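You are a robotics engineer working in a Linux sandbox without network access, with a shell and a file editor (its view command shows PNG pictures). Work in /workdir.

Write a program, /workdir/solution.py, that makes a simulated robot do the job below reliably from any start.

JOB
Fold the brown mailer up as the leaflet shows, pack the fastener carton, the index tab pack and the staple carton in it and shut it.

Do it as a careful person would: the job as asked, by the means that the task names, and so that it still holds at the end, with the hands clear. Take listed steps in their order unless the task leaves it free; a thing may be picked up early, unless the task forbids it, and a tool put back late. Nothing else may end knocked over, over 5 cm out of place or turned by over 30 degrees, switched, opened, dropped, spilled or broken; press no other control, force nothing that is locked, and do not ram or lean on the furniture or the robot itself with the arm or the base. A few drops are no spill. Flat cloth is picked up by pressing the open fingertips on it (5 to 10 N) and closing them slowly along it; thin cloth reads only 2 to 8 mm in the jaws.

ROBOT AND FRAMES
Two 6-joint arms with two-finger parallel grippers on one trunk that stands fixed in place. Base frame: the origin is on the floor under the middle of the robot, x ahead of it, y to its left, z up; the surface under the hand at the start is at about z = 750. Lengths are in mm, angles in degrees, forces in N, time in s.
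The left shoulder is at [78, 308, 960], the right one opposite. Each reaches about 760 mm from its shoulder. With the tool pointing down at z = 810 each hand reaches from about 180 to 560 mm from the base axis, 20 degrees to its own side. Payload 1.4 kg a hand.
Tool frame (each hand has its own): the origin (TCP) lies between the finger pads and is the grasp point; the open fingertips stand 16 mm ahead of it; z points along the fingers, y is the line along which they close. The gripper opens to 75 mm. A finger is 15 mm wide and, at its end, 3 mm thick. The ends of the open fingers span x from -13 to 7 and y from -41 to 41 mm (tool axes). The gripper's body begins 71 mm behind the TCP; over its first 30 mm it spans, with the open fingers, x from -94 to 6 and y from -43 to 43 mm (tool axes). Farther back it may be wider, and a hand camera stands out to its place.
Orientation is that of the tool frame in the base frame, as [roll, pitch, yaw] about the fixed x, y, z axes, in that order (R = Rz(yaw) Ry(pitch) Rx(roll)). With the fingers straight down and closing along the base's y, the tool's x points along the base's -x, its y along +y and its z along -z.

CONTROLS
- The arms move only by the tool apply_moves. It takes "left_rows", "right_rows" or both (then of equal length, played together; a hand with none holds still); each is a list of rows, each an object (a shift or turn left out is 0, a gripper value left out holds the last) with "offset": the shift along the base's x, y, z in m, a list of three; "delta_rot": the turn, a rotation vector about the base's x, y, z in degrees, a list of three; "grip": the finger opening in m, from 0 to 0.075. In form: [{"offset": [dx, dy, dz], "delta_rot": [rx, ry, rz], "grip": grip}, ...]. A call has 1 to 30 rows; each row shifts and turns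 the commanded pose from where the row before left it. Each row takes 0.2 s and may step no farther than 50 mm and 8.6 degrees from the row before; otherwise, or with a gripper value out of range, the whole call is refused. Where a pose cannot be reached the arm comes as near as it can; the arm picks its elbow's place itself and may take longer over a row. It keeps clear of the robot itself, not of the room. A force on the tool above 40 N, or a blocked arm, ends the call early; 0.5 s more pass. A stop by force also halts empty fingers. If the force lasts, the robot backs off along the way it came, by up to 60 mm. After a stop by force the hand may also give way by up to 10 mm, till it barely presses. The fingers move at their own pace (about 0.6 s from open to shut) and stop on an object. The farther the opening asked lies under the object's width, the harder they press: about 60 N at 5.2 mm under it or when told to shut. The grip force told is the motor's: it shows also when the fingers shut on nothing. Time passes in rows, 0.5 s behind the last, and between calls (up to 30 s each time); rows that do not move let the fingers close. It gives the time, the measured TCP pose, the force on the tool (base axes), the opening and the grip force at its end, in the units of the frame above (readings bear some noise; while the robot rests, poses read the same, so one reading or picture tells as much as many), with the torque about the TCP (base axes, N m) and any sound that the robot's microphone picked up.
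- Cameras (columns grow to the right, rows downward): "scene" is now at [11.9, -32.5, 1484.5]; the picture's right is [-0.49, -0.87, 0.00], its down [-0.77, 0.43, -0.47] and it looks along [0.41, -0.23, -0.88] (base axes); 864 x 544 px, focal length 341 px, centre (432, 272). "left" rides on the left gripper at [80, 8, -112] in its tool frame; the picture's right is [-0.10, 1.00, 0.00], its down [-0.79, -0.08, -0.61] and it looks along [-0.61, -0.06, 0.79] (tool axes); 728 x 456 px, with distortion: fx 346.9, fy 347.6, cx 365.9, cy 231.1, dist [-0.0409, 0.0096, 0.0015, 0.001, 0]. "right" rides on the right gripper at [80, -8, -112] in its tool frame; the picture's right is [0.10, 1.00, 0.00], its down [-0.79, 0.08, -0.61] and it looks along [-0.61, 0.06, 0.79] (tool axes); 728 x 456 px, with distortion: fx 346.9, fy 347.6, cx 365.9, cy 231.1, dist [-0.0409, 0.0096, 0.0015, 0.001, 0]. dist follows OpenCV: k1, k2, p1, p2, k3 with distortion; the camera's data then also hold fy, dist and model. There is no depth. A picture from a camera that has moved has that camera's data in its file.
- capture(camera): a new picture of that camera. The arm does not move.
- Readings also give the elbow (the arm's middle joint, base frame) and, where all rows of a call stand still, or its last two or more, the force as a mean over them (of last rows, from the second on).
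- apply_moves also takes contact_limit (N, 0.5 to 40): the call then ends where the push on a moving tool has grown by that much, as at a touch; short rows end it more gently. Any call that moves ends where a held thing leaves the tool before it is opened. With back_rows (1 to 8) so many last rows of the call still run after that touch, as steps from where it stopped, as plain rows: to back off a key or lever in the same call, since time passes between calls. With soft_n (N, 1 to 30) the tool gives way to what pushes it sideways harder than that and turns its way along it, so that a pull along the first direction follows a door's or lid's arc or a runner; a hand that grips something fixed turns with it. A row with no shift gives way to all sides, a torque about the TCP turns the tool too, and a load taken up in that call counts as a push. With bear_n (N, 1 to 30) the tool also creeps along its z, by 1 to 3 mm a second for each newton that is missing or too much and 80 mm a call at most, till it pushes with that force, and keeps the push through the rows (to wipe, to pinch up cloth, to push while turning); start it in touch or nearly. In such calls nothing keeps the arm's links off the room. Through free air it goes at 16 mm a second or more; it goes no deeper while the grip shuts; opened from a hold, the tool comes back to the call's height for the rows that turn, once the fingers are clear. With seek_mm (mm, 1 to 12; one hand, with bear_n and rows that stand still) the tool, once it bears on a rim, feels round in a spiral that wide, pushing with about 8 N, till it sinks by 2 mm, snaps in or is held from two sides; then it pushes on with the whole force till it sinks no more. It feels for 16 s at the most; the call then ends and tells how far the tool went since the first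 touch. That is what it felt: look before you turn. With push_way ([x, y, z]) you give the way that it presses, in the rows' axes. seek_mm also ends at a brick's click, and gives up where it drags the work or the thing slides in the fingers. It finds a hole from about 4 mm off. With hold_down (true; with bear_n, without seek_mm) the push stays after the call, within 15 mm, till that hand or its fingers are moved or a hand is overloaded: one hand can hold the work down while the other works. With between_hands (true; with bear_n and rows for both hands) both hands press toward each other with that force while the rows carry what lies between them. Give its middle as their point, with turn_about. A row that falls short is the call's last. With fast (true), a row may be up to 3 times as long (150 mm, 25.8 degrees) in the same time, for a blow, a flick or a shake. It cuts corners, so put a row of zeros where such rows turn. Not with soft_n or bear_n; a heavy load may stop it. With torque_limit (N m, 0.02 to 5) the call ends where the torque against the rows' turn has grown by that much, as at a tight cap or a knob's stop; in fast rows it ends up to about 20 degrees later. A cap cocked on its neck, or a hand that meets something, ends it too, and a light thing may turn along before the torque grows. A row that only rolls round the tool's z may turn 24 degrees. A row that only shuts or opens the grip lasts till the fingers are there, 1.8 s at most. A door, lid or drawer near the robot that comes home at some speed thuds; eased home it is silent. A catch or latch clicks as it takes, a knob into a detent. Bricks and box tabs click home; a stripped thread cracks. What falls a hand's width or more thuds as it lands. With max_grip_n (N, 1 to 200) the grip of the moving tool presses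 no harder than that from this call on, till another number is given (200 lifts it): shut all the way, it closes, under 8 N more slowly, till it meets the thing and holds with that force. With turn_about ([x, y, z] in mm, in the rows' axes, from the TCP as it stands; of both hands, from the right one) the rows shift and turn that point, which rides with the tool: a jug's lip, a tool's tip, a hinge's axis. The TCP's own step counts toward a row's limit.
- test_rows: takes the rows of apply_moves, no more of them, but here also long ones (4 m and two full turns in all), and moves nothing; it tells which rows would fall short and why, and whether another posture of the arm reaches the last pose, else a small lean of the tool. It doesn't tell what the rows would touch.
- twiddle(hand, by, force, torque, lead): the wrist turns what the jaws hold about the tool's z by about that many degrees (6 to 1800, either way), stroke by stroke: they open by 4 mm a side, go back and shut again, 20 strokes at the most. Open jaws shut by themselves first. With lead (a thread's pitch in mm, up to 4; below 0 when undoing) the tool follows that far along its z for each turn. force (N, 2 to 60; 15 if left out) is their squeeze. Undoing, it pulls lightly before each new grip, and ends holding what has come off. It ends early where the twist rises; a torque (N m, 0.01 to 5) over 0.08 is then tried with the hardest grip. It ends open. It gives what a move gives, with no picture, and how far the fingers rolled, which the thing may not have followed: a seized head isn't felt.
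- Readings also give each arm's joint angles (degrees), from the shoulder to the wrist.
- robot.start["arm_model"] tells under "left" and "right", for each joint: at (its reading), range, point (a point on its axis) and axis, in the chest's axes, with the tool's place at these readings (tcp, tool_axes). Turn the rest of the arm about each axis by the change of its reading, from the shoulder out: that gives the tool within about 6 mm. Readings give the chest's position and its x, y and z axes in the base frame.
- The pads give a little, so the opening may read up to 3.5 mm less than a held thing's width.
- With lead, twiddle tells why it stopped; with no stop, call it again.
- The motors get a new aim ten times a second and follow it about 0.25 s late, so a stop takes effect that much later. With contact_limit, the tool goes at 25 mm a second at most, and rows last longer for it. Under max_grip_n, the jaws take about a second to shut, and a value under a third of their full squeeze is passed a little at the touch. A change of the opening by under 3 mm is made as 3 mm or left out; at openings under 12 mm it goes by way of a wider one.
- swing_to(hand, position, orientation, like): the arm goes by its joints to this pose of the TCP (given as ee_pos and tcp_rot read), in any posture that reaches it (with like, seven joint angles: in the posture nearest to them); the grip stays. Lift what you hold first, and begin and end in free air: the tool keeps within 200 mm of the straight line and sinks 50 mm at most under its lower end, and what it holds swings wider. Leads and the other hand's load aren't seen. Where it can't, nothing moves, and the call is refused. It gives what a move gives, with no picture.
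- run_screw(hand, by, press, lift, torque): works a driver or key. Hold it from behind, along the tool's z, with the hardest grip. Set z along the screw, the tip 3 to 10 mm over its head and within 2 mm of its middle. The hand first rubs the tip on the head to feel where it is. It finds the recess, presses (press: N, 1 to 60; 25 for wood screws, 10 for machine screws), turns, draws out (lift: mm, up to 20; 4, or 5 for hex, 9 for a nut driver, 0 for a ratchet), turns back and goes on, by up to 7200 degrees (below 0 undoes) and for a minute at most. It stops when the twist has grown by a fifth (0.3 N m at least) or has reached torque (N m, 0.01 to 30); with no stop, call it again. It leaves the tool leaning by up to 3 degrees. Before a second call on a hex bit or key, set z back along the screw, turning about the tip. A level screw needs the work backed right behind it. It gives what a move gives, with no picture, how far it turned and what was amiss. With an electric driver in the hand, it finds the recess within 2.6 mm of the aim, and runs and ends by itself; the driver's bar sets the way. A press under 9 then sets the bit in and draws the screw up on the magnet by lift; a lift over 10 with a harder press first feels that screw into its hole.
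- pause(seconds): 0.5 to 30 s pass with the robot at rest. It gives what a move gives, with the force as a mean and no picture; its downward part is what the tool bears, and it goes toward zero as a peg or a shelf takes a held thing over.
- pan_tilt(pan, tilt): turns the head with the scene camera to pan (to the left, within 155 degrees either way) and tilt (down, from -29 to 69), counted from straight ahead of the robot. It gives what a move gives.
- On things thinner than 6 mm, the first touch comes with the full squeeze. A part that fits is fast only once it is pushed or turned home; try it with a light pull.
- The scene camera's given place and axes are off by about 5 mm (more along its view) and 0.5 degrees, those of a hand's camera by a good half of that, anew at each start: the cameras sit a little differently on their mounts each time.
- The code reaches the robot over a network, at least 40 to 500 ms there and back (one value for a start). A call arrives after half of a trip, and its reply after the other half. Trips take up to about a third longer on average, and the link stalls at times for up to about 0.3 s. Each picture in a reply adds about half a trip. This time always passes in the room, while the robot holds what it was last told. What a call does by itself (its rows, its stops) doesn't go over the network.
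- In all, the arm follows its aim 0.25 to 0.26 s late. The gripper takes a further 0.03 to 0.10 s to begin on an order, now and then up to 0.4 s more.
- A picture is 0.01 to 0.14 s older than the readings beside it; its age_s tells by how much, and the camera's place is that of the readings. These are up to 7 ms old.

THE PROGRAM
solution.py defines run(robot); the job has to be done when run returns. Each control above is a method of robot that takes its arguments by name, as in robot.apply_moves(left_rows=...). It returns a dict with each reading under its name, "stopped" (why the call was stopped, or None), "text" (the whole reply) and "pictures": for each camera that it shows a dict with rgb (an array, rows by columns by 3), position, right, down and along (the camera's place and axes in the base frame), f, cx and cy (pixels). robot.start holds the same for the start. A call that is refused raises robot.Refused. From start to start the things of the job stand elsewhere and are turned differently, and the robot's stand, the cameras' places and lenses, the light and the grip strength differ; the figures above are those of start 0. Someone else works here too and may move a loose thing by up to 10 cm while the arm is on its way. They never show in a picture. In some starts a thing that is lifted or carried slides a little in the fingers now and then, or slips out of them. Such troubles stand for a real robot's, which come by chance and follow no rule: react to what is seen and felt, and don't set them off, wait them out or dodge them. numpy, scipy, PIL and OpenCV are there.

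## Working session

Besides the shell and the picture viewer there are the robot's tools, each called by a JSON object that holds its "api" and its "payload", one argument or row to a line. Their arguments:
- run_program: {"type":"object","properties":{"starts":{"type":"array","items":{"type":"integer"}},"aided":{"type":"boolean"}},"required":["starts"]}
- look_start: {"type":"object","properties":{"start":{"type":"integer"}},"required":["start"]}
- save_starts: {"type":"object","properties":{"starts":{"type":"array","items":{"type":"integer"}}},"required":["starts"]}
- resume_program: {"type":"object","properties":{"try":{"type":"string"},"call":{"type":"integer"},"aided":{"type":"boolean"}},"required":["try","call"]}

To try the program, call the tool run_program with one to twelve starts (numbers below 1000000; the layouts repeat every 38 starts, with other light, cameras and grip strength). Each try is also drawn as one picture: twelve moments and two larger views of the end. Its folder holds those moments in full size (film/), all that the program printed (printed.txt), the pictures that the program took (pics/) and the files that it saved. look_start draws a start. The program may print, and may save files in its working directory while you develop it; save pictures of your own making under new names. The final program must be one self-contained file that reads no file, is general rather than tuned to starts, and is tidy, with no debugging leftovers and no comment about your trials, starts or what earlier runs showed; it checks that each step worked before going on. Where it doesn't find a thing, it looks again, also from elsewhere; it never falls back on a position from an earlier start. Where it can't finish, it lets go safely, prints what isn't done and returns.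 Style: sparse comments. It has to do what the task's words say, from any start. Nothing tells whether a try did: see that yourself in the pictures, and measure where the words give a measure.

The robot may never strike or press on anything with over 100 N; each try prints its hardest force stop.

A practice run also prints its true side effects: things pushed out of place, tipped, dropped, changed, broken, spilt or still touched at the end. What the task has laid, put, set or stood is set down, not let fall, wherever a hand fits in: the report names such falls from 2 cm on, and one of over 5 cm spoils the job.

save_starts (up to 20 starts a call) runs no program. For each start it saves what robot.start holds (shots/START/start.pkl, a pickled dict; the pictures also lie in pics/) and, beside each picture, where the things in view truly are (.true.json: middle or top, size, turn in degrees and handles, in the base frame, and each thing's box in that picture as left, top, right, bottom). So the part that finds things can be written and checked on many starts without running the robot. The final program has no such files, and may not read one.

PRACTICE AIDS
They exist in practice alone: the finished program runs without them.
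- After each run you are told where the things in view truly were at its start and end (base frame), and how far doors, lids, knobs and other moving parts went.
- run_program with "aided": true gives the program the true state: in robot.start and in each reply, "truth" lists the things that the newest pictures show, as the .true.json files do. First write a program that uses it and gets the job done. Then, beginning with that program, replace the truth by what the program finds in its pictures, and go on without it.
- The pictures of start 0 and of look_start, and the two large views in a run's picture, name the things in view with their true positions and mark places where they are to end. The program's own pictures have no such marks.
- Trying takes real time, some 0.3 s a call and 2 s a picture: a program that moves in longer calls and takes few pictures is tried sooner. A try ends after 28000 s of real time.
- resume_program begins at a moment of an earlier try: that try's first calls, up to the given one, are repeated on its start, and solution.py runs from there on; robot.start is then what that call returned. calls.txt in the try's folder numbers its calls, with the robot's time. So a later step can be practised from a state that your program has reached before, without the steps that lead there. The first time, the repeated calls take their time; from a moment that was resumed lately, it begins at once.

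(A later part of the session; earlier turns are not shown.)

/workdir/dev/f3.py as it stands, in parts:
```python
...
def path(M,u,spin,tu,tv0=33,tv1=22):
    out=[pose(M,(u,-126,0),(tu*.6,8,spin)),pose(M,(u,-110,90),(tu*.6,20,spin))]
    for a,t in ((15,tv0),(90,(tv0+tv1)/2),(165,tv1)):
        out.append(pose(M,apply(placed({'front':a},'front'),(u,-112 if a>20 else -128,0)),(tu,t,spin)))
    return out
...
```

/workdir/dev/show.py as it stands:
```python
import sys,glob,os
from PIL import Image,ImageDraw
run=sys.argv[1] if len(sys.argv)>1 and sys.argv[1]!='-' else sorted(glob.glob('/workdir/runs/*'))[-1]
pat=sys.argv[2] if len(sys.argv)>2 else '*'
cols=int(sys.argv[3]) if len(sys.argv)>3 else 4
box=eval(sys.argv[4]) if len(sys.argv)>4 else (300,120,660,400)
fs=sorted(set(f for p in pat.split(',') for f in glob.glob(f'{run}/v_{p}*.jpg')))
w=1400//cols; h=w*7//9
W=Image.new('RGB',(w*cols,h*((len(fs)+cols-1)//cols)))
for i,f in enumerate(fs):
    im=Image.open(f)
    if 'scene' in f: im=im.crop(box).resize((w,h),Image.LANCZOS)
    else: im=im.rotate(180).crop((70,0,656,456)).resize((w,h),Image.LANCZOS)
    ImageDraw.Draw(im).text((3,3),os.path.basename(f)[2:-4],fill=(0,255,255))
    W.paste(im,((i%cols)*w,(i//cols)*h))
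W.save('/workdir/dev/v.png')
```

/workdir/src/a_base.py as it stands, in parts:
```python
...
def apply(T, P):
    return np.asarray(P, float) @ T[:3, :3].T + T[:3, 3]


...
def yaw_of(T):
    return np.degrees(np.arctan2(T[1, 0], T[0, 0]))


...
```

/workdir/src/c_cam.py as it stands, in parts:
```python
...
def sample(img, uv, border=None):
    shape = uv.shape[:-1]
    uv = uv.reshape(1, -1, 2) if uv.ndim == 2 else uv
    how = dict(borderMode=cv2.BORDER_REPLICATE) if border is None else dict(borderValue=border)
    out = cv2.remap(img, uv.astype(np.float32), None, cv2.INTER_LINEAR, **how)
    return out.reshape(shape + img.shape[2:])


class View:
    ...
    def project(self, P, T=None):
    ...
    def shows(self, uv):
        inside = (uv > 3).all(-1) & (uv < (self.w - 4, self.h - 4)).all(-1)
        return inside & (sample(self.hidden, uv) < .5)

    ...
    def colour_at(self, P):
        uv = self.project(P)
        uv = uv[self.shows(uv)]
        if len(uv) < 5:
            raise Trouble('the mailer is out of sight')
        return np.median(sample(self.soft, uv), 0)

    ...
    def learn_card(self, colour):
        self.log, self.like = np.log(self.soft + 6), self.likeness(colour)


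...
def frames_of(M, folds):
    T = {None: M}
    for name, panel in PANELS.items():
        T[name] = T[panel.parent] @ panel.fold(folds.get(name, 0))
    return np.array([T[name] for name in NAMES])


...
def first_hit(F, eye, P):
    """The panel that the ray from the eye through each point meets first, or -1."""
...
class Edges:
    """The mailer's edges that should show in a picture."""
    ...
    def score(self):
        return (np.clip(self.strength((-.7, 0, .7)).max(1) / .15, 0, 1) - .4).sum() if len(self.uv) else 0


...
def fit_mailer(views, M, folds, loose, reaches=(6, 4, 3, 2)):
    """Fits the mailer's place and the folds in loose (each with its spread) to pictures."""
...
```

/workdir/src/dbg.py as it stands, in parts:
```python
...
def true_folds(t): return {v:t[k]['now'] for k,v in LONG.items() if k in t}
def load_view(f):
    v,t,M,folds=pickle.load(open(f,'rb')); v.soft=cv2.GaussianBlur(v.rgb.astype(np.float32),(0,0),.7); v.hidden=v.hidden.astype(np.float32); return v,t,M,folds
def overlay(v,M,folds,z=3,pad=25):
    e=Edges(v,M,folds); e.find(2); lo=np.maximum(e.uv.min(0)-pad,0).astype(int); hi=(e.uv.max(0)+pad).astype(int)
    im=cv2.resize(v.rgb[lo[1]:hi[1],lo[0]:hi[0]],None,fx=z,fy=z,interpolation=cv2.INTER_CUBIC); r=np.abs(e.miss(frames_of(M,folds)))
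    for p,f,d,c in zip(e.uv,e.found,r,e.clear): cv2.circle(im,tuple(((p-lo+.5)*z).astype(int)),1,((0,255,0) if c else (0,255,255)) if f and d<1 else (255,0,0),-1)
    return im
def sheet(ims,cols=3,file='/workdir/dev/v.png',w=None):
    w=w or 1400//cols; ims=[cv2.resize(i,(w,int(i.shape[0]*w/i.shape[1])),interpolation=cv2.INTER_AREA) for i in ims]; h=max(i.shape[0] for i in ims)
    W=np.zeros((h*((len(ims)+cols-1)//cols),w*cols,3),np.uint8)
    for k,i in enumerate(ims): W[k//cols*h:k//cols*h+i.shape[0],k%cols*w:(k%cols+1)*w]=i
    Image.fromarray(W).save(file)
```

{"api": "resume_program", "payload": {
  "try": "030_start38",
  "call": 74,
  "aided": true
}}

```text
start 38: the program ran to its end; ended at 430 s after 100 calls; force stops 0; side effects: none; picture: runs/037_start38/film.png
truly, at the start (base frame, mm): brown mailer middle [455.0, -299.0, 751.0], turned -12.0 degrees; fastener carton middle [379.0, 147.0, 766.0], turned -94.0 degrees; brown mailer inside top [456.0, -295.0, 753.0], turned -12.0 degrees; index tab pack middle [464.0, 147.0, 766.0], turned -90.0 degrees; staple carton middle [549.0, 147.0, 766.0], turned -87.0 degrees; brown mailer left outer wall middle [330.0, -272.0, 751.0], turned to -0.0 degrees (shut 90.0, open 0.0); brown mailer left wall top middle [293.0, -264.0, 751.0], turned to -0.0 degrees (shut 90.0, open 0.0); brown mailer left back ear middle [362.0, -186.0, 751.0], turned to 0.0 degrees (shut 90.0, open 0.0); brown mailer left inner wall middle [257.0, -255.0, 751.0], turned to -0.0 degrees (shut 90.0, open 0.0); brown mailer left front ear middle [323.0, -363.0, 751.0], turned to -0.0 degrees (shut 90.0, open 0.0); brown mailer left lid wing middle [390.0, -98.0, 751.0], turned to 0.0 degrees (shut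 90.0, open 0.0); brown mailer back wall middle [475.0, -209.0, 751.0], turned to -0.0 degrees (shut 90.0, open 0.0); brown mailer front wall middle [435.0, -389.0, 751.0], turned to 0.0 degrees (shut 90.0, open 0.0); brown mailer lid middle [495.0, -121.0, 751.0], turned to 0.0 degrees (shut 90.0, open 0.0); brown mailer right back ear middle [588.0, -236.0, 751.0], turned to 0.0 degrees (shut 90.0, open 0.0); brown mailer right outer wall middle [580.0, -327.0, 751.0], turned to -0.0 degrees (shut 90.0, open 0.0)
truly, at the end (base frame, mm): brown mailer middle [399.0, -229.0, 759.0], turned -84.0 degrees; fastener carton middle [379.0, 147.0, 766.0], turned -94.0 degrees; brown mailer inside top [403.0, -229.0, 760.0], turned -84.0 degrees; index tab pack middle [464.0, 147.0, 766.0], turned -90.0 degrees; staple carton middle [549.0, 147.0, 766.0], turned -87.0 degrees; brown mailer right front ear middle [347.0, -348.0, 801.0], turned to -26.4 degrees (shut 90.0, open 0.0); brown mailer right inner wall middle [420.0, -431.0, 761.0], turned to 0.1 degrees (shut 90.0, open 0.0); brown mailer right wall top middle [416.0, -394.0, 760.0], turned to -0.1 degrees (shut 90.0, open 0.0); brown mailer right outer wall middle [412.0, -357.0, 759.0], turned to 1.0 degrees (shut 90.0, open 0.0); brown mailer front wall middle [347.0, -235.0, 800.0], turned to 91.2 degrees (shut 90.0, open 0.0); brown mailer right back ear middle [497.0, -305.0, 777.0], turned to 100.7 degrees (shut 90.0, open 0.0); brown mailer left front ear middle [363.0, -147.0, 795.0], turned to 99.1 degrees (shut 90.0, open 0.0); brown mailer back wall middle [490.0, -220.0, 752.0], turned to 7.2 degrees (shut 90.0, open 0.0); brown mailer right lid wing middle [591.0, -318.0, 752.0], turned to 0.1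 degrees (shut 90.0, open 0.0); cleaning drawer middle [413.0, -650.0, 637.0], slid to 0.0 (shut 0.0, open 270.0); brown mailer left outer wall middle [386.0, -102.0, 759.0], turned to 1.0 degrees (shut 90.0, open 0.0)
truly, parts that move: brown mailer left outer wall turns from 90 (shut) to 0 (open) degrees: -0 at the start, -0 to 3.8 on the way, 1 at the end; brown mailer left wall top turns from 90 (shut) to 0 (open) degrees: -0 at the start, -0 to -0 on the way, -0 at the end; brown mailer left back ear turns from 90 (shut) to 0 (open) degrees: 0 at the start, 0 to 13.4 on the way, 2.5 at the end; brown mailer left inner wall turns from 90 (shut) to 0 (open) degrees: -0 at the start, -0 to -0 on the way, -0 at the end; brown mailer left front ear turns from 90 (shut) to 0 (open) degrees: -0 at the start, -54.4 to 166.2 on the way, 99.1 at the end; brown mailer left lid wing turns from 90 (shut) to 0 (open) degrees: 0 at the start, 0 to 0.1 on the way, 0.1 at the end; brown mailer back wall turns from 90 (shut) to 0 (open) degrees: -0 at the start, -0 to 28.8 on the way, 7.2 at the end; brown mailer front wall turns from 90 (shut) to 0 (open) degrees: 0 at the start, 0 to 153.9 on the way, 91.2 at the end
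```

```bash
cd /workdir; dev/o; python3 dev/show.py - '*flat*scene,*set*,*done' 5
```

```text
#77 191s hold left: M=411,-229,752 -50 t0   L[-29.7  78.8  -9. ]o0
#85 207s peeled 3.8: M=418,-225,779 -50 t29 F=8.6 B=28.8 lo=3.8 ro=3.4  L[-30.1  73.1 -11.6]o0 R[ 54.1 -94.   98.3]o41
#88 212s let go: M=412,-230,756 -50 t5 B=4.8 lo=0.9 ro=0.9  L[-30.1  80.1 -10.8]o0 R[  51.7 -135.9    9. ]o40
#92 223s pinned: M=412,-230,752 -50 t1 F=13.7 B=6.0 lo=0.7 ro=0.7  L[-44.3  32.4 -13.1]o0 R[  56.  -114.9    4.8]o40
#95 238s flat front: M=412,-230,751 -50 t0 F=153.9 B=6.1 lfe=-54.4 rfe=-49.4  L[-44.3  32.3 -14. ]o0 R[ 55.6 -11.1  25.4]o40
#99 243s set front: M=412,-230,751 -50 t0 F=91.2 B=6.1 lfe=-29.2 rfe=-26.4  L[-44.3  32.1 -13.8]o0 R[ 56.4 -69.1  90.8]o40
== checkpoint front at call 100
#102 253s located [ 401.7 -234.3] -50.6 base=6.2(1/2) back=6.3(0/0) front=91.2(76/84) left front ear=90.2(19/45) right front ear=-25.9(29/31) [384 439]: M=413,-230,758 -50 t7 F=91.2 B=6.5 lfe=-29.2 rfe=-26.4 
#108 266s pinched front: M=413,-230,758 -49 t7 F=90.8 B=6.5 lfe=-29.2 rfe=-26.4  R[ 30.9 -52.1  58.7]o2
#112 271s located [ 386.2 -232.1] -84.6 back=5.8(0/0) front=93.0(22/87) [259 437]: M=397,-229,751 -84 t0 F=91.2 B=7.1 lfe=-29.2 rfe=-26.4  R[ 34.2 -59.   43.8]o2
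#117 293s flat left front ear: M=398,-229,751 -84 t0 F=91.2 B=7.1 lfe=166.2 rfe=-26.4  L[-53.4 -42.8  39.9]o0 R[ 34.1 -58.5  43.7]o2
#121 298s set left front ear: M=398,-229,751 -84 t0 F=91.2 B=7.1 lfe=99.1 rfe=-26.4  L[-101.5  -15.6   96.6]o0 R[ 34.  -58.5  43.7]o2
#126 318s hold left: M=398,-229,759 -84 t7 F=91.2 B=7.2 lfe=99.1 lo=1.5 ro=0.8  L[-66.4  74.1  -7.8]o0
#127 318s located [ 387.9 -232.3] -85.2 base=7.0(0/0) back=6.8(0/0) front=91.3(72/87) [324 430]: M=398,-229,759 -84 t7 F=91.2 B=7.2 lfe=99.1 lo=1.5 ro=0.9  L[-67.5  71.7  -7.8]o0
#136 336s peeled 5.0: M=399,-229,759 -84 t7 F=91.2 B=7.2 lfe=99.1 rbe=43.2 lo=1.5 ro=1.3  L[-62.9  71.5  -5. ]o0 R[124.5  80.8  35.4]o41
#139 342s wedged: M=399,-229,759 -84 t7 F=91.2 B=7.2 lfe=99.1 rbe=18.6 lo=1.5 ro=1.3  L[-67.5  72.   -8. ]o0 R[137.3  80.2   2.4]o40
#142 354s flat right back ear: M=399,-229,759 -84 t7 F=91.2 B=7.2 lfe=99.1 rbe=168.8 lo=1.5 ro=1.3  L[-67.2  71.5  -8.3]o0 R[55.5 80.6 10.3]o40
#146 359s set right back ear: M=399,-229,759 -84 t7 F=91.2 B=7.2 lfe=99.1 rbe=100.8 lo=1.5 ro=1.3  L[-67.1  71.5  -8.3]o0 R[101.2  84.1  91.2]o40
#150 376s hold right: M=399,-229,759 -84 t7 F=91.2 B=7.2 lfe=99.1 rfe=-26.4 rbe=100.7 lo=1.0 ro=1.1  R[29.  93.2 -2.2]o0
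#151 376s located [ 388.8 -231.7] -85.2 base=6.2(1/1) back=5.8(1/14) front=93.7(55/87) [281 477]: M=399,-229,759 -84 t7 F=91.2 B=7.2 lfe=99.1 rbe=100.7 ro=1.2  R[29.5 92.3 -2.2]o0
#160 396s peeled 8.6: M=399,-229,759 -84 t7 F=91.2 B=7.2 lfe=99.1 lbe=13.4 rbe=100.7 lo=1.1 ro=1.3  L[-138.3   74.7   13.4]o40 R[26.8 92.2 -2. ]o0
#163 402s wedged: M=399,-229,759 -84 t7 F=91.2 B=7.2 lfe=99.1 lbe=2.5 rbe=100.7 lo=1.1 ro=1.3  L[-140.3   85.4    7.8]o40 R[29.3 92.2 -2.1]o0
#166 414s flat left back ear: M=399,-229,759 -84 t7 F=91.2 B=7.2 lfe=99.1 lbe=2.5 rbe=100.7 lo=1.1 ro=1.3  L[-55.   82.4  10.4]o40 R[29.3 92.3 -2.1]o0
#170 419s set left back ear: M=399,-229,759 -84 t7 F=91.2 B=7.2 lfe=99.1 lbe=2.5 rbe=100.7 lo=1.1 ro=1.3  L[-99.4  82.5  87.2]o40 R[29.3 92.3 -2.1]o0
#173 428s located [ 388.3 -231.8] -85.2 base=6.9(2/2) back=6.8(12/14) front=92.1(70/87) left front ear=84.0(10/41) left back ear=-27.9(13/23) right back ear=100.7(35/41) [388 499]: M=399,-229,759 -84 t7 F=91.2 B=7.2 lfe=99.1 rfe=-26.4 rbe=100.7 lo=1.0 ro=1.0 
#174 428s done: M=399,-229,759 -84 t7 F=91.2 B=7.2 lfe=99.1 rfe=-26.4 rbe=100.7 lo=1.0 ro=1.0 
== checkpoint ears at call 174
```

View /workdir/dev/v.png

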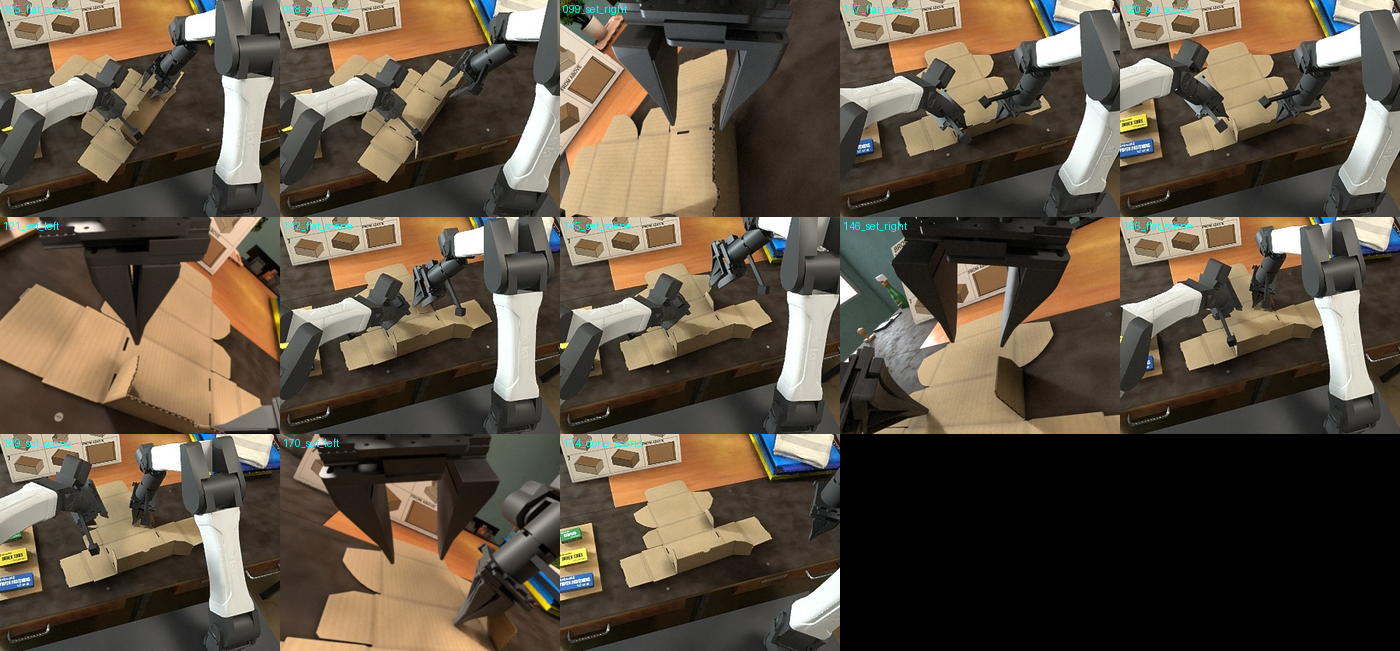

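```bash
cd /workdir; cat > dev/v1.py <<'E'
import sys; sys.path.insert(0,'/workdir/src')
from dbg import *
import glob
run='/workdir/runs/037_start38'; ims=[]
for f,name in (('099_set_right','front'),('121_set_left','left front ear'),('146_set_right','right back ear'),('170_set_left','left back ear')):
    v,t,M,folds=load_view(f'{run}/v_{f}.pkl'); tf=true_folds(t)
    v.learn_card(v.colour_at(apply(M,BLANK_FACE))); t0=time.time()
    loose={'place':4,'back':4,'base':4,'front':4}
    M2,F,sup=fit_mailer([v],M,folds,loose,(16,12,8,5,3))
    cand=range(0,125,2); sc=[Edges(v,M2,{**F,name:a}).score() for a in cand]; F[name]=cand[np.argmax(sc)]; loose[name]=3
    print(np.round(np.array(sc)-np.median(sc)).astype(int))
    M2,F,sup=fit_mailer([v],M2,F,loose,(4,3,2))
    print(f,f'{time.time()-t0:.1f}s',apply(inv(M),M2[:3,3]),round(yaw_of(M2)-yaw_of(M),1),f'{F[name]:.1f}',tf.get(name),sup[name],np.sum(list(sup.values()),0))
    ims.append(overlay(v,M2,F,1))
sheet(ims,2)
E
python3 dev/v1.py | sed 's/np.int64//g'
```

```text
[  3   3   3   3   3   3   4   4   4   4   4   4   4   5   5   5 -12 -12 -11 -11 -11 -11 -11 -11 -10 -10 -10 -10 -10  -9  -9  -9  -9  -9  -9   0  -2   1   1   1   1   1   1   2   0  11   1   2   2
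  -1   0   0   0  -2  -1  -3  -2  -2  -1  -2  -1   0   0]
099_set_right 0.2s [ 1.4 -1.4  0. ] 0.7 89.8 91.2 ((11), (43)) [ 96 149]
[ -5 -12 -11 -10 -10  -9 -10  -9  -9  -8  -8  -7  -7  -6  -6  -7  -3  -2  -2  -2  -2  -1  -1  -1  -1   0   1   2   3   4   2   2   1   0   0   0   1   0   0   2   3   3   4   3   4   7  10  11  12
  14  10   4   3   1   1   1   0   1   0   0   0  -1  -1]
121_set_left 0.2s [-0.1 -3.1  0. ] -0.6 99.0 99.1 ((17), (44)) [156 285]
[  0  -1   0   2   2   1   1   1   1  -2  -3  -3  -4  -4  -4  -5 -15 -15 -14 -13 -12 -12 -14 -11 -10 -11  -9 -10  -8  -9  -7  -7  -6  -3  -2   3   9   3   4   1   2   0   0   0   0   0   0   0   2
   4  17  17  10   3   2   2   1   1   2   2   1   1   2]
146_set_right 0.2s [0.5 0.4 0. ] 0.6 100.9 100.8 ((21), (45)) [124 170]
[16 15 11 11  9  8  8  7  5  5  2  2 -2 -2 -2 -1  1  0  1  1  2  2  0 -3 -2 -2 -2 -2  0 -1  1  0  1  1  3  1  5  5  4  4  1 -1  0 -1  0  0  0  0 -1  0 -1 -1  0  0  0  0 -1  0 -1 -1 -1 -1 -1]
170_set_left 0.2s [-0.2 -1.9  0. ] -0.2 -0.8 2.5 ((19), (21)) [ 92 166]
```

View /workdir/dev/v.png

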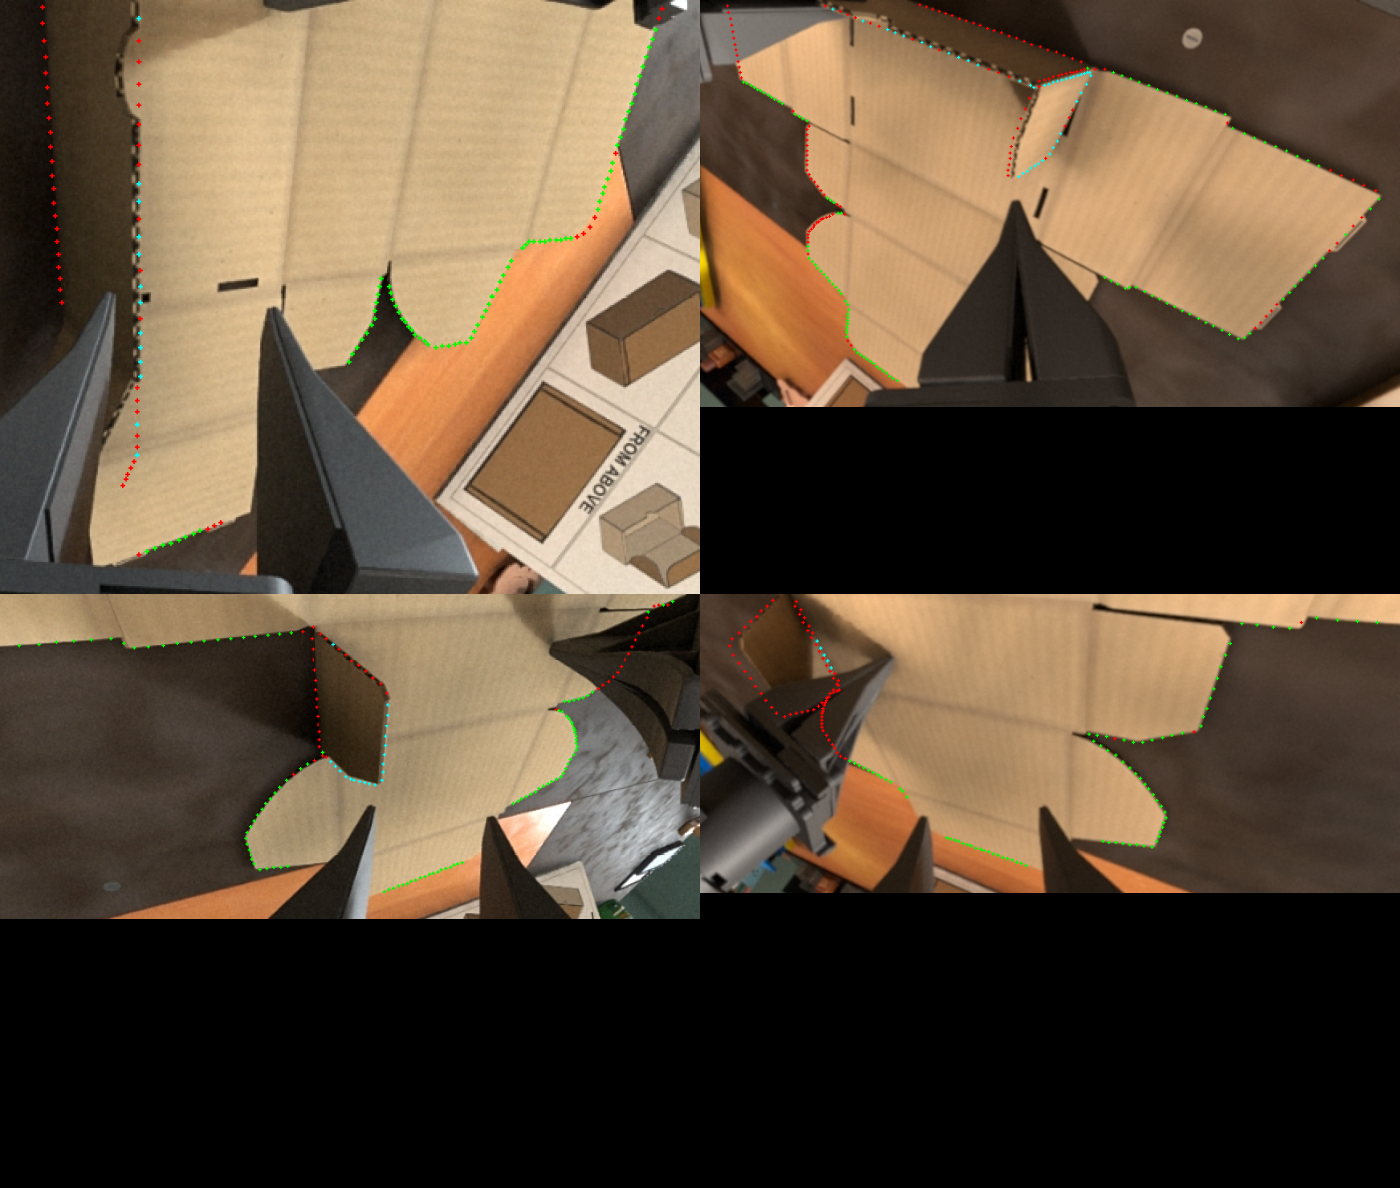

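```bash
cd /workdir; cat > dev/v2.py <<'E'
import sys; sys.path.insert(0,'/workdir/src')
from dbg import *
np.set_printoptions(precision=2)
run='/workdir/runs/037_start38'
for f in ('099_set_right','121_set_left','146_set_right','170_set_left','174_done_scene','120_set_scene'):
    v,t,M,folds=load_view(f'{run}/v_{f}.pkl'); folds.update(true_folds(t)); F=frames_of(M,folds); c=v.colour_at(apply(M,BLANK_FACE)); print(f,c)
    for k,n in enumerate(NAMES):
        if abs(folds.get(n,0))<20 and n!='right front ear': continue
        O=PANELS[n].outline; m=O.mean(0); P=apply(F[k],np.c_[np.vstack([m+(O-m)*s for s in (.2,.4,.6)]),np.zeros(3*len(O))]); uv=v.project(P); ok=v.shows(uv)&(first_hit(F,v.T[:3,3],P)==k)
        if ok.sum()>3:
            col=np.median(sample(v.soft,uv[ok]),0); d=np.log(col+6)-np.log(c+6); print('   ',n,'inner' if apply(inv(F[k]),v.T[:3,3])[2]>0 else 'outer',col,f'{d.mean():.2f}',d-d.mean())
    for p in ((0,-90,0),(120,85,0),(200,100,0),(-200,100,0),(150,300,0)):
        uv=v.project(apply(M,[p]))
        if v.shows(uv)[0]: col=sample(v.soft,uv)[0]; d=np.log(col+6)-np.log(c+6); print('    desk',p,col,f'{d.mean():.2f}',d-d.mean())
E
python3 dev/v2.py
```

```text
099_set_right [204.88 176.39 132.93]
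    front outer [59.43 47.15 29.89] -1.25 [ 0.08  0.02 -0.1 ]
    desk (0, -90, 0) [41.58 32.58 25.39] -1.51 [ 0.02 -0.04  0.02]
    desk (150, 300, 0) [221.52 138.28  80.41] -0.21 [ 0.29 -0.02 -0.26]
121_set_left [199.07 156.15 110.96]
    front outer [79.1  55.95 34.89] -0.96 [ 0.08  0.   -0.09]
    left front ear outer [210.93 166.87 120.49] 0.07 [-0.01 -0.    0.01]
    desk (120, 85, 0) [209.27 164.17 114.97] 0.04 [ 0.01  0.   -0.01]
    desk (200, 100, 0) [71.3  54.51 41.57] -0.95 [-0.02 -0.03  0.05]
    desk (-200, 100, 0) [81.88 65.63 54.13] -0.78 [-0.07 -0.04  0.11]
    desk (150, 300, 0) [198.54 109.94  55.57] -0.33 [ 0.32 -0.01 -0.32]
146_set_right [176.7  154.05 117.65]
    right back ear outer [54.85 41.12 22.53] -1.26 [ 0.16  0.04 -0.2 ]
    desk (120, 85, 0) [39.54 29.29 19.93] -1.49 [ 0.1  -0.02 -0.07]
    desk (200, 100, 0) [67.75 56.26 46.67] -0.90 [-0.01 -0.04  0.05]
    desk (-200, 100, 0) [45.41 36.9  25.67] -1.32 [ 0.05 -0.   -0.05]
170_set_left [171.86 137.53  99.16]
    right back ear inner [57.9  35.56 20.67] -1.21 [ 0.19 -0.03 -0.16]
    desk (120, 85, 0) [81.32 51.39 24.31] -0.96 [ 0.25  0.04 -0.29]
    desk (200, 100, 0) [70.56 54.61 41.12] -0.84 [-0.01 -0.03  0.03]
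    desk (-200, 100, 0) [68.46 55.   46.28] -0.81 [-0.06 -0.05  0.11]
    desk (150, 300, 0) [184.27 101.55  52.53] -0.27 [ 0.34 -0.02 -0.32]
174_done_scene [199.66 174.82 131.28]
    front outer [82.19 64.58 41.19] -0.95 [ 0.11  0.01 -0.12]
    right front ear outer [78.17 61.07 38.8 ] -1.00 [ 0.11  0.01 -0.12]
    right back ear inner [182.03 163.94 128.27] -0.06 [-0.03 -0.    0.04]
    left front ear outer [190.5  169.34 130.12] -0.03 [-0.02 -0.    0.02]
    left back ear inner [199.98 175.31 131.57] 0.00 [-0.  0. -0.]
    desk (0, -90, 0) [40.45 32.39 24.39] -1.52 [ 0.03 -0.03  0.01]
    desk (120, 85, 0) [48.01 38.79 29.12] -1.37 [ 0.03 -0.03  0.  ]
    desk (200, 100, 0) [65.39 56.28 45.58] -1.03 [-0.02 -0.03  0.06]
    desk (-200, 100, 0) [75.89 66.88 56.55] -0.87 [-0.05 -0.04  0.09]
    desk (150, 300, 0) [181.83 110.    57.81] -0.43 [ 0.34 -0.01 -0.33]
120_set_scene [179.98 157.61 117.37]
    front outer [54.16 42.17 26.99] -1.22 [ 0.09  0.   -0.1 ]
    right front ear outer [68.25 53.59 34.44] -1.01 [ 0.1  0.  -0.1]
    left front ear outer [179.63 161.2  125.09] 0.03 [-0.03 -0.01  0.03]
    desk (0, -90, 0) [34.79 28.68 20.66] -1.53 [ 0.02 -0.02  0.  ]
    desk (120, 85, 0) [186.72 161.25 117.96] 0.02 [ 0.01  0.   -0.02]
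    desk (200, 100, 0) [62.52 54.06 43.99] -0.97 [-0.03 -0.03  0.06]
    desk (-200, 100, 0) [75.76 66.42 55.99] -0.78 [-0.05 -0.04  0.09]
    desk (150, 300, 0) [182.67 110.49  57.94] -0.33 [ 0.34 -0.01 -0.33]
```

```bash
cd /workdir; ls; wc -l src/*.py dev/*.py
```

```text
dev
old
pics
runs
shots
solution.py
src
start0
   227 src/a_base.py
    75 src/b_box.py
   341 src/c_cam.py
   175 src/d_rig.py
    96 src/dbg.py
   370 src/e_job.py
    69 dev/blank.py
    60 dev/bot.py
     9 dev/calres.py
     4 dev/f1.py
    18 dev/f2.py
    19 dev/f3.py
    21 dev/f4.py
    20 dev/f5.py
     7 dev/f_drag.py
    96 dev/fake.py
    24 dev/geo.py
    19 dev/grip.py
    19 dev/kin.py
    68 dev/lib.py
    29 dev/opt.py
    24 dev/plan1.py
    20 dev/probe1.py
    38 dev/probe3.py
    14 dev/probe4.py
    16 dev/show.py
    22 dev/stiff.py
    33 dev/t1.py
    23 dev/t2.py
    33 dev/t3.py
    12 dev/t4.py
    16 dev/tab.py
    17 dev/tops.py
    15 dev/v1.py
    14 dev/v2.py
    26 dev/vis.py
  2089 total
```

```bash
cd /workdir; cat src/a_base.py src/b_box.py
```

```text
import numpy as np
import cv2
from scipy.optimize import least_squares
from scipy.spatial.transform import Rotation

HANDS = ('left', 'right')
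TABLE = 750.0
CARD = 2.7


class Trouble(Exception):
    """A step did not work."""


# ---------------------------------------------------------------- geometry

def vec(*a):
    return np.array(a, float)


def unit(v):
    return np.asarray(v, float) / np.linalg.norm(v)


def sind(a):
    return np.sin(np.radians(a))


def cosd(a):
    return np.cos(np.radians(a))


def wrap(a):
    return (a + 180) % 360 - 180


def rx(a):
    c, s = cosd(a), sind(a)
    return np.array([[1, 0, 0], [0, c, -s], [0, s, c]])


def ry(a):
    c, s = cosd(a), sind(a)
    return np.array([[c, 0, s], [0, 1, 0], [-s, 0, c]])


def rz(a):
    c, s = cosd(a), sind(a)
    return np.array([[c, -s, 0], [s, c, 0], [0, 0, 1]])


def to_rotvec(R):
    return Rotation.from_matrix(R).as_rotvec(degrees=True)


def from_rotvec(w):
    return Rotation.from_rotvec(w, degrees=True).as_matrix()


def frame(p=(0, 0, 0), R=np.eye(3)):
    T = np.eye(4)
    T[:3, :3], T[:3, 3] = R, p
    return T


def inv(T):
    return frame(-T[:3, :3].T @ T[:3, 3], T[:3, :3].T)


def apply(T, P):
    return np.asarray(P, float) @ T[:3, :3].T + T[:3, 3]


def flat(x, y, yaw, z=TABLE):
    return frame((x, y, z), rz(yaw))


def yaw_of(T):
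    return np.degrees(np.arctan2(T[1, 0], T[0, 0]))


def gap(A, B):
    """Distance (mm) and angle (degrees) between two frames."""
    c = (np.trace(A[:3, :3].T @ B[:3, :3]) - 1) / 2
    return np.linalg.norm(A[:3, 3] - B[:3, 3]), np.degrees(np.arccos(np.clip(c, -1, 1)))


def blend(A, B, t, about=(0, 0, 0)):
    R = from_rotvec(t * to_rotvec(B[:3, :3] @ A[:3, :3].T)) @ A[:3, :3]
    return frame((1 - t) * apply(A, about) + t * apply(B, about) - R @ vec(*about), R)


def shifted(T, d):
    return frame(T[:3, 3] + d, T[:3, :3])


# ---------------------------------------------------------------- arm and hand

LIMITS = np.array([[-148, 173], [-88, 118], [24, 175], [-88, 88], [2, 178], [-118, 118]], float)
STIFFNESS = vec(80, 80, 80, 10, 10, 10)
MIRROR = np.diag([1., -1, 1, 1])
SHOULDER = vec(60, -300, 960)
FLANGE = np.array([[0, 0, 1.], [0, 1, 0], [-1, 0, 0]])
DOWN = np.diag([-1., 1, -1])
TIP = vec(6, 0, 16)
# Sections of a finger: z, x of its back edge, thickness. Its straight edge lies at x = 6.5.
FIN = [(16, -3, 3), (3, -16, 5), (-13, -32, 7.5), (-26, -45, 13), (-37, -60, 17.5), (-45, -94, 21),
       (-53, -94, 24), (-70, -94, 24)]


def forward(hand, q):
    R = rz(q[0])
    p = SHOULDER + R @ vec(20, 0, 0)
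    for turn, link in ((q[1], (0, 0, 264)), (q[2] - 90, (245, 0, 60)), (q[3], (74, 0, 0))):
        R = R @ ry(turn)
        p = p + R @ vec(*link)
    R = R @ rz(90 - q[4]) @ rx(q[5])
    T = frame(p + R @ vec(166.3, 0, -44), R @ FLANGE)
    return MIRROR @ T @ MIRROR if hand == 'left' else T


def inverse(hand, T):
    """Joint angles for a tool pose; out of reach, the elbow's angle comes out under its limit."""
    if hand == 'left':
        T = MIRROR @ T @ MIRROR
    R = T[:3, :3]
    w = T[:3, 3] - 166.3 * R[:, 2] - 44 * R[:, 0] - SHOULDER
    q1 = np.degrees(np.arctan2(w[1], w[0]))
    M = rz(-q1) @ R @ FLANGE.T
    q5 = np.degrees(np.arccos(np.clip(M[1, 0], -1, 1)))
    pitch = np.degrees(np.arctan2(-M[2, 0], M[0, 0]))
    N = rz(q5 - 90) @ ry(-pitch) @ M
    q6 = np.degrees(np.arctan2(N[2, 1], N[1, 1]))
    x, z = np.hypot(w[0], w[1]) - 20 - 74 * cosd(pitch), w[2] + 74 * sind(pitch)
    fore = np.hypot(245, 60)
    c = (x * x + z * z - 264 ** 2 - fore ** 2) / (2 * 264 * fore)
    bend = np.arccos(np.clip(c, -1, 1))
    q2 = np.degrees(np.arctan2(x, z) - np.arctan2(fore * np.sin(bend), 264 + fore * np.cos(bend)))
    q3 = np.degrees(bend + np.arctan2(60, 245)) - 100 * max(c - 1, 0)
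    return vec(q1, q2, q3, wrap(pitch - q2 - q3 + 90), q5, q6)


def give(hand, q, force, point):
    """How far the soft joints' commands must lie off for a point of the tool to push with a force."""
    if not np.any(force):
        return np.zeros(6)
    p = apply(forward(hand, q), point)
    lever = np.array([apply(forward(hand, q + e), point) - p for e in .01 * np.eye(6)]) / np.radians(.01)
    return np.degrees(lever @ force / 1000 / STIFFNESS)


def slack(q):
    return min((q - LIMITS[:, 0]).min(), (LIMITS[:, 1] - q).min())


def camera_mount(hand):
    s = 1 if hand == 'left' else -1
    along, right = unit((-80, -8 * s, 104)), unit((-8 * s, 80, 0))
    return frame((80, 7.85 * s, -111), np.c_[right, np.cross(along, right), along])


def hand_solids(opening):
    solids = []
    for s in (1, -1):
        rings = [np.array([(x, s * (opening / 2 + y), z) for x in (back, 6.5) for y in (0, thick)])
                 for z, back, thick in FIN]
        solids += [np.vstack(pair) for pair in zip(rings, rings[1:])]
    return solids + [np.array([(x, y, z) for x in (-94, 6) for y in (-43, 43) for z in (-65, -85)], float)]


def heading(hand, p):
    return np.degrees(np.arctan2(p[1] - (300 if hand == 'left' else -300), p[0] - 60))


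def leaning(hand, p, lean=0, roll=0, point=(0, 0, 0)):
    """A point of the tool at p, the fingers leant away from the shoulder and rolled about their own axis."""
    R = rz(heading(hand, p)) @ ry(-lean) @ DOWN @ rz(roll)
    return frame(p - R @ vec(*point), R)


def stance(tu, tv, spin):
    """Fingers down with their sloping backs toward the azimuth spin, then tipped toward (tu, tv), in degrees."""
    return from_rotvec((tv, -tu, 0)) @ rz(spin) @ DOWN


class Arm:
    """What is known of one arm: its joints' offsets, play and friction, and its camera's seat."""
    PLAY = vec(.3, .05, 0, .1, .18, .08)

    def __init__(self, hand, reply):
        self.hand = hand
        self.offset = np.zeros(6)
        self.mount = camera_mount(hand)
        self.lag = {1: vec(.5, .9, 1.1, 1.3, 1., .9), -1: vec(.55, 1.9, 1.2, 1.3, 1.1, 1.)}
        self.way = np.zeros(6)
        self.read(reply)
        self.command = self.reading
        self.aim = self.q.copy()
        self.grip = self.opening
        self.push = np.zeros(3)
        self.point = vec(2, 0, 16)

    def read(self, reply):
        h = self.hand
        self.reading = frame(reply[h + '_ee_pos'],
                             Rotation.from_euler('xyz', reply[h + '_tcp_rot'], degrees=True).as_matrix())
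        self.q = inverse(h, self.reading)
        self.opening = reply[h + '_opening']
        self.force = vec(*reply[h + '_contact_force'])

    def true_joints(self, q):
        return q + self.offset - self.PLAY * self.way

    @property
    def pose(self):
        return forward(self.hand, self.true_joints(self.q))

    @property
    def goal(self):
        return forward(self.hand, self.aim + self.offset)

    def joints_for(self, T):
        return inverse(self.hand, T) - self.offset

    def lead(self, way):
        """How far each joint's command has to run ahead of it."""
        return way * (np.where(way > 0, self.lag[1], self.lag[-1]) + self.PLAY)
from a_base import *


# ---------------------------------------------------------------- the mailer
# Its frame: u to the right, v to the back, the origin under the middle of its base.
# The base's own fold is how far it is tipped up about its back crease.

def arc(centre, r, a0, a1, n=5):
    return [(centre[0] + r * cosd(a), centre[1] + r * sind(a)) for a in np.linspace(a0, a1, n)]


def mirrored(points):
    return [(-u, v) for u, v in points[::-1]]


SIDE = {1: 'right', -1: 'left'}
EAR = [(89.9, 60.5), (140, 61), (143.3, 64.5), (143.3, 109), (118, 123.7), (89.9, 124.3)]
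WING = [(82, 128), (92, 130.5), (105, 136.5), (118, 147), (130, 160), (142, 177), (142, 209), (82, 231)]
FLAP = [(78, 237.8)] + arc((62, 283.9), 16, 0, 90)


class Panel:
    """A stiff piece of the blank; it folds up about a line that lies `far` along `out`."""

    def __init__(self, parent, out, far, outline):
        self.parent, self.outline = parent, np.array(outline, float)
        self.out = vec(*out, 0)
        self.pivot = self.out * far + vec(0, 0, CARD / 2)

    def fold(self, angle):
        R = rx(angle * self.out[1]) if self.out[1] else ry(-angle * self.out[0])
        return frame(self.pivot - R @ self.pivot, R)

    def sides(self):
        """Both ends and the outward normal of each side."""
        A, B = self.outline, np.roll(self.outline, -1, 0)
        N = (B - A)[:, ::-1] * (1, -1) / np.linalg.norm(B - A, axis=1, keepdims=True)
        return A, B, N


def panels():
    def box(u0, u1, v0, v1):
        return [(u0, v0), (u1, v0), (u1, v1), (u0, v1)]

    found = {'base': Panel(None, (0, -1), -57.5, box(-93.2, 93.2, -57.5, 57.5)),
             'front': Panel('base', (0, -1), 57.5, box(-89.9, 89.9, -126.2, -57.5)),
             'back': Panel('base', (0, 1), 57.5, box(-89.9, 89.9, 57.5, 126.6)),
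             'lid': Panel('back', (0, 1), 126.6, box(-82, 82, 126.6, 237.8)),
             'flap': Panel('lid', (0, 1), 237.8, FLAP + mirrored(FLAP))}
    for s, side in SIDE.items():
        for name, parent, far, outline in (
                ('front ear', 'front', 89.9, [(u, -v) for u, v in EAR[::-1]]),
                ('back ear', 'back', 89.9, EAR),
                ('wing', 'lid', 82, WING),
                ('outer', 'base', 93.2, box(93.2, 162.3, -59, 59)),
                ('top', side + ' outer', 162.3, box(162.3, 169.1, -54.5, 54.5)),
                ('inner', side + ' top', 169.1, [(169.1, -54.5), (234.5, -52.5), (234.5, 52.5), (169.1, 54.5)])):
            found[f'{side} {name}'] = Panel(parent, (s, 0), far, outline if s > 0 else mirrored(outline))
    return found


PANELS = panels()


def placed(folds, name):
    """The frame that takes a panel from its place in the flat blank to where the folds put it."""
    panel = PANELS[name]
    T = panel.fold(folds.get(name, 0))
    return T if panel.parent is None else placed(folds, panel.parent) @ T


def astride(heading, flip=1):
    """Jaws on both faces of a flat panel, the fingers pointing along it."""
    z, y = vec(cosd(heading), sind(heading), 0), vec(0, 0, flip)
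    return np.c_[np.cross(y, z), y, z]
```

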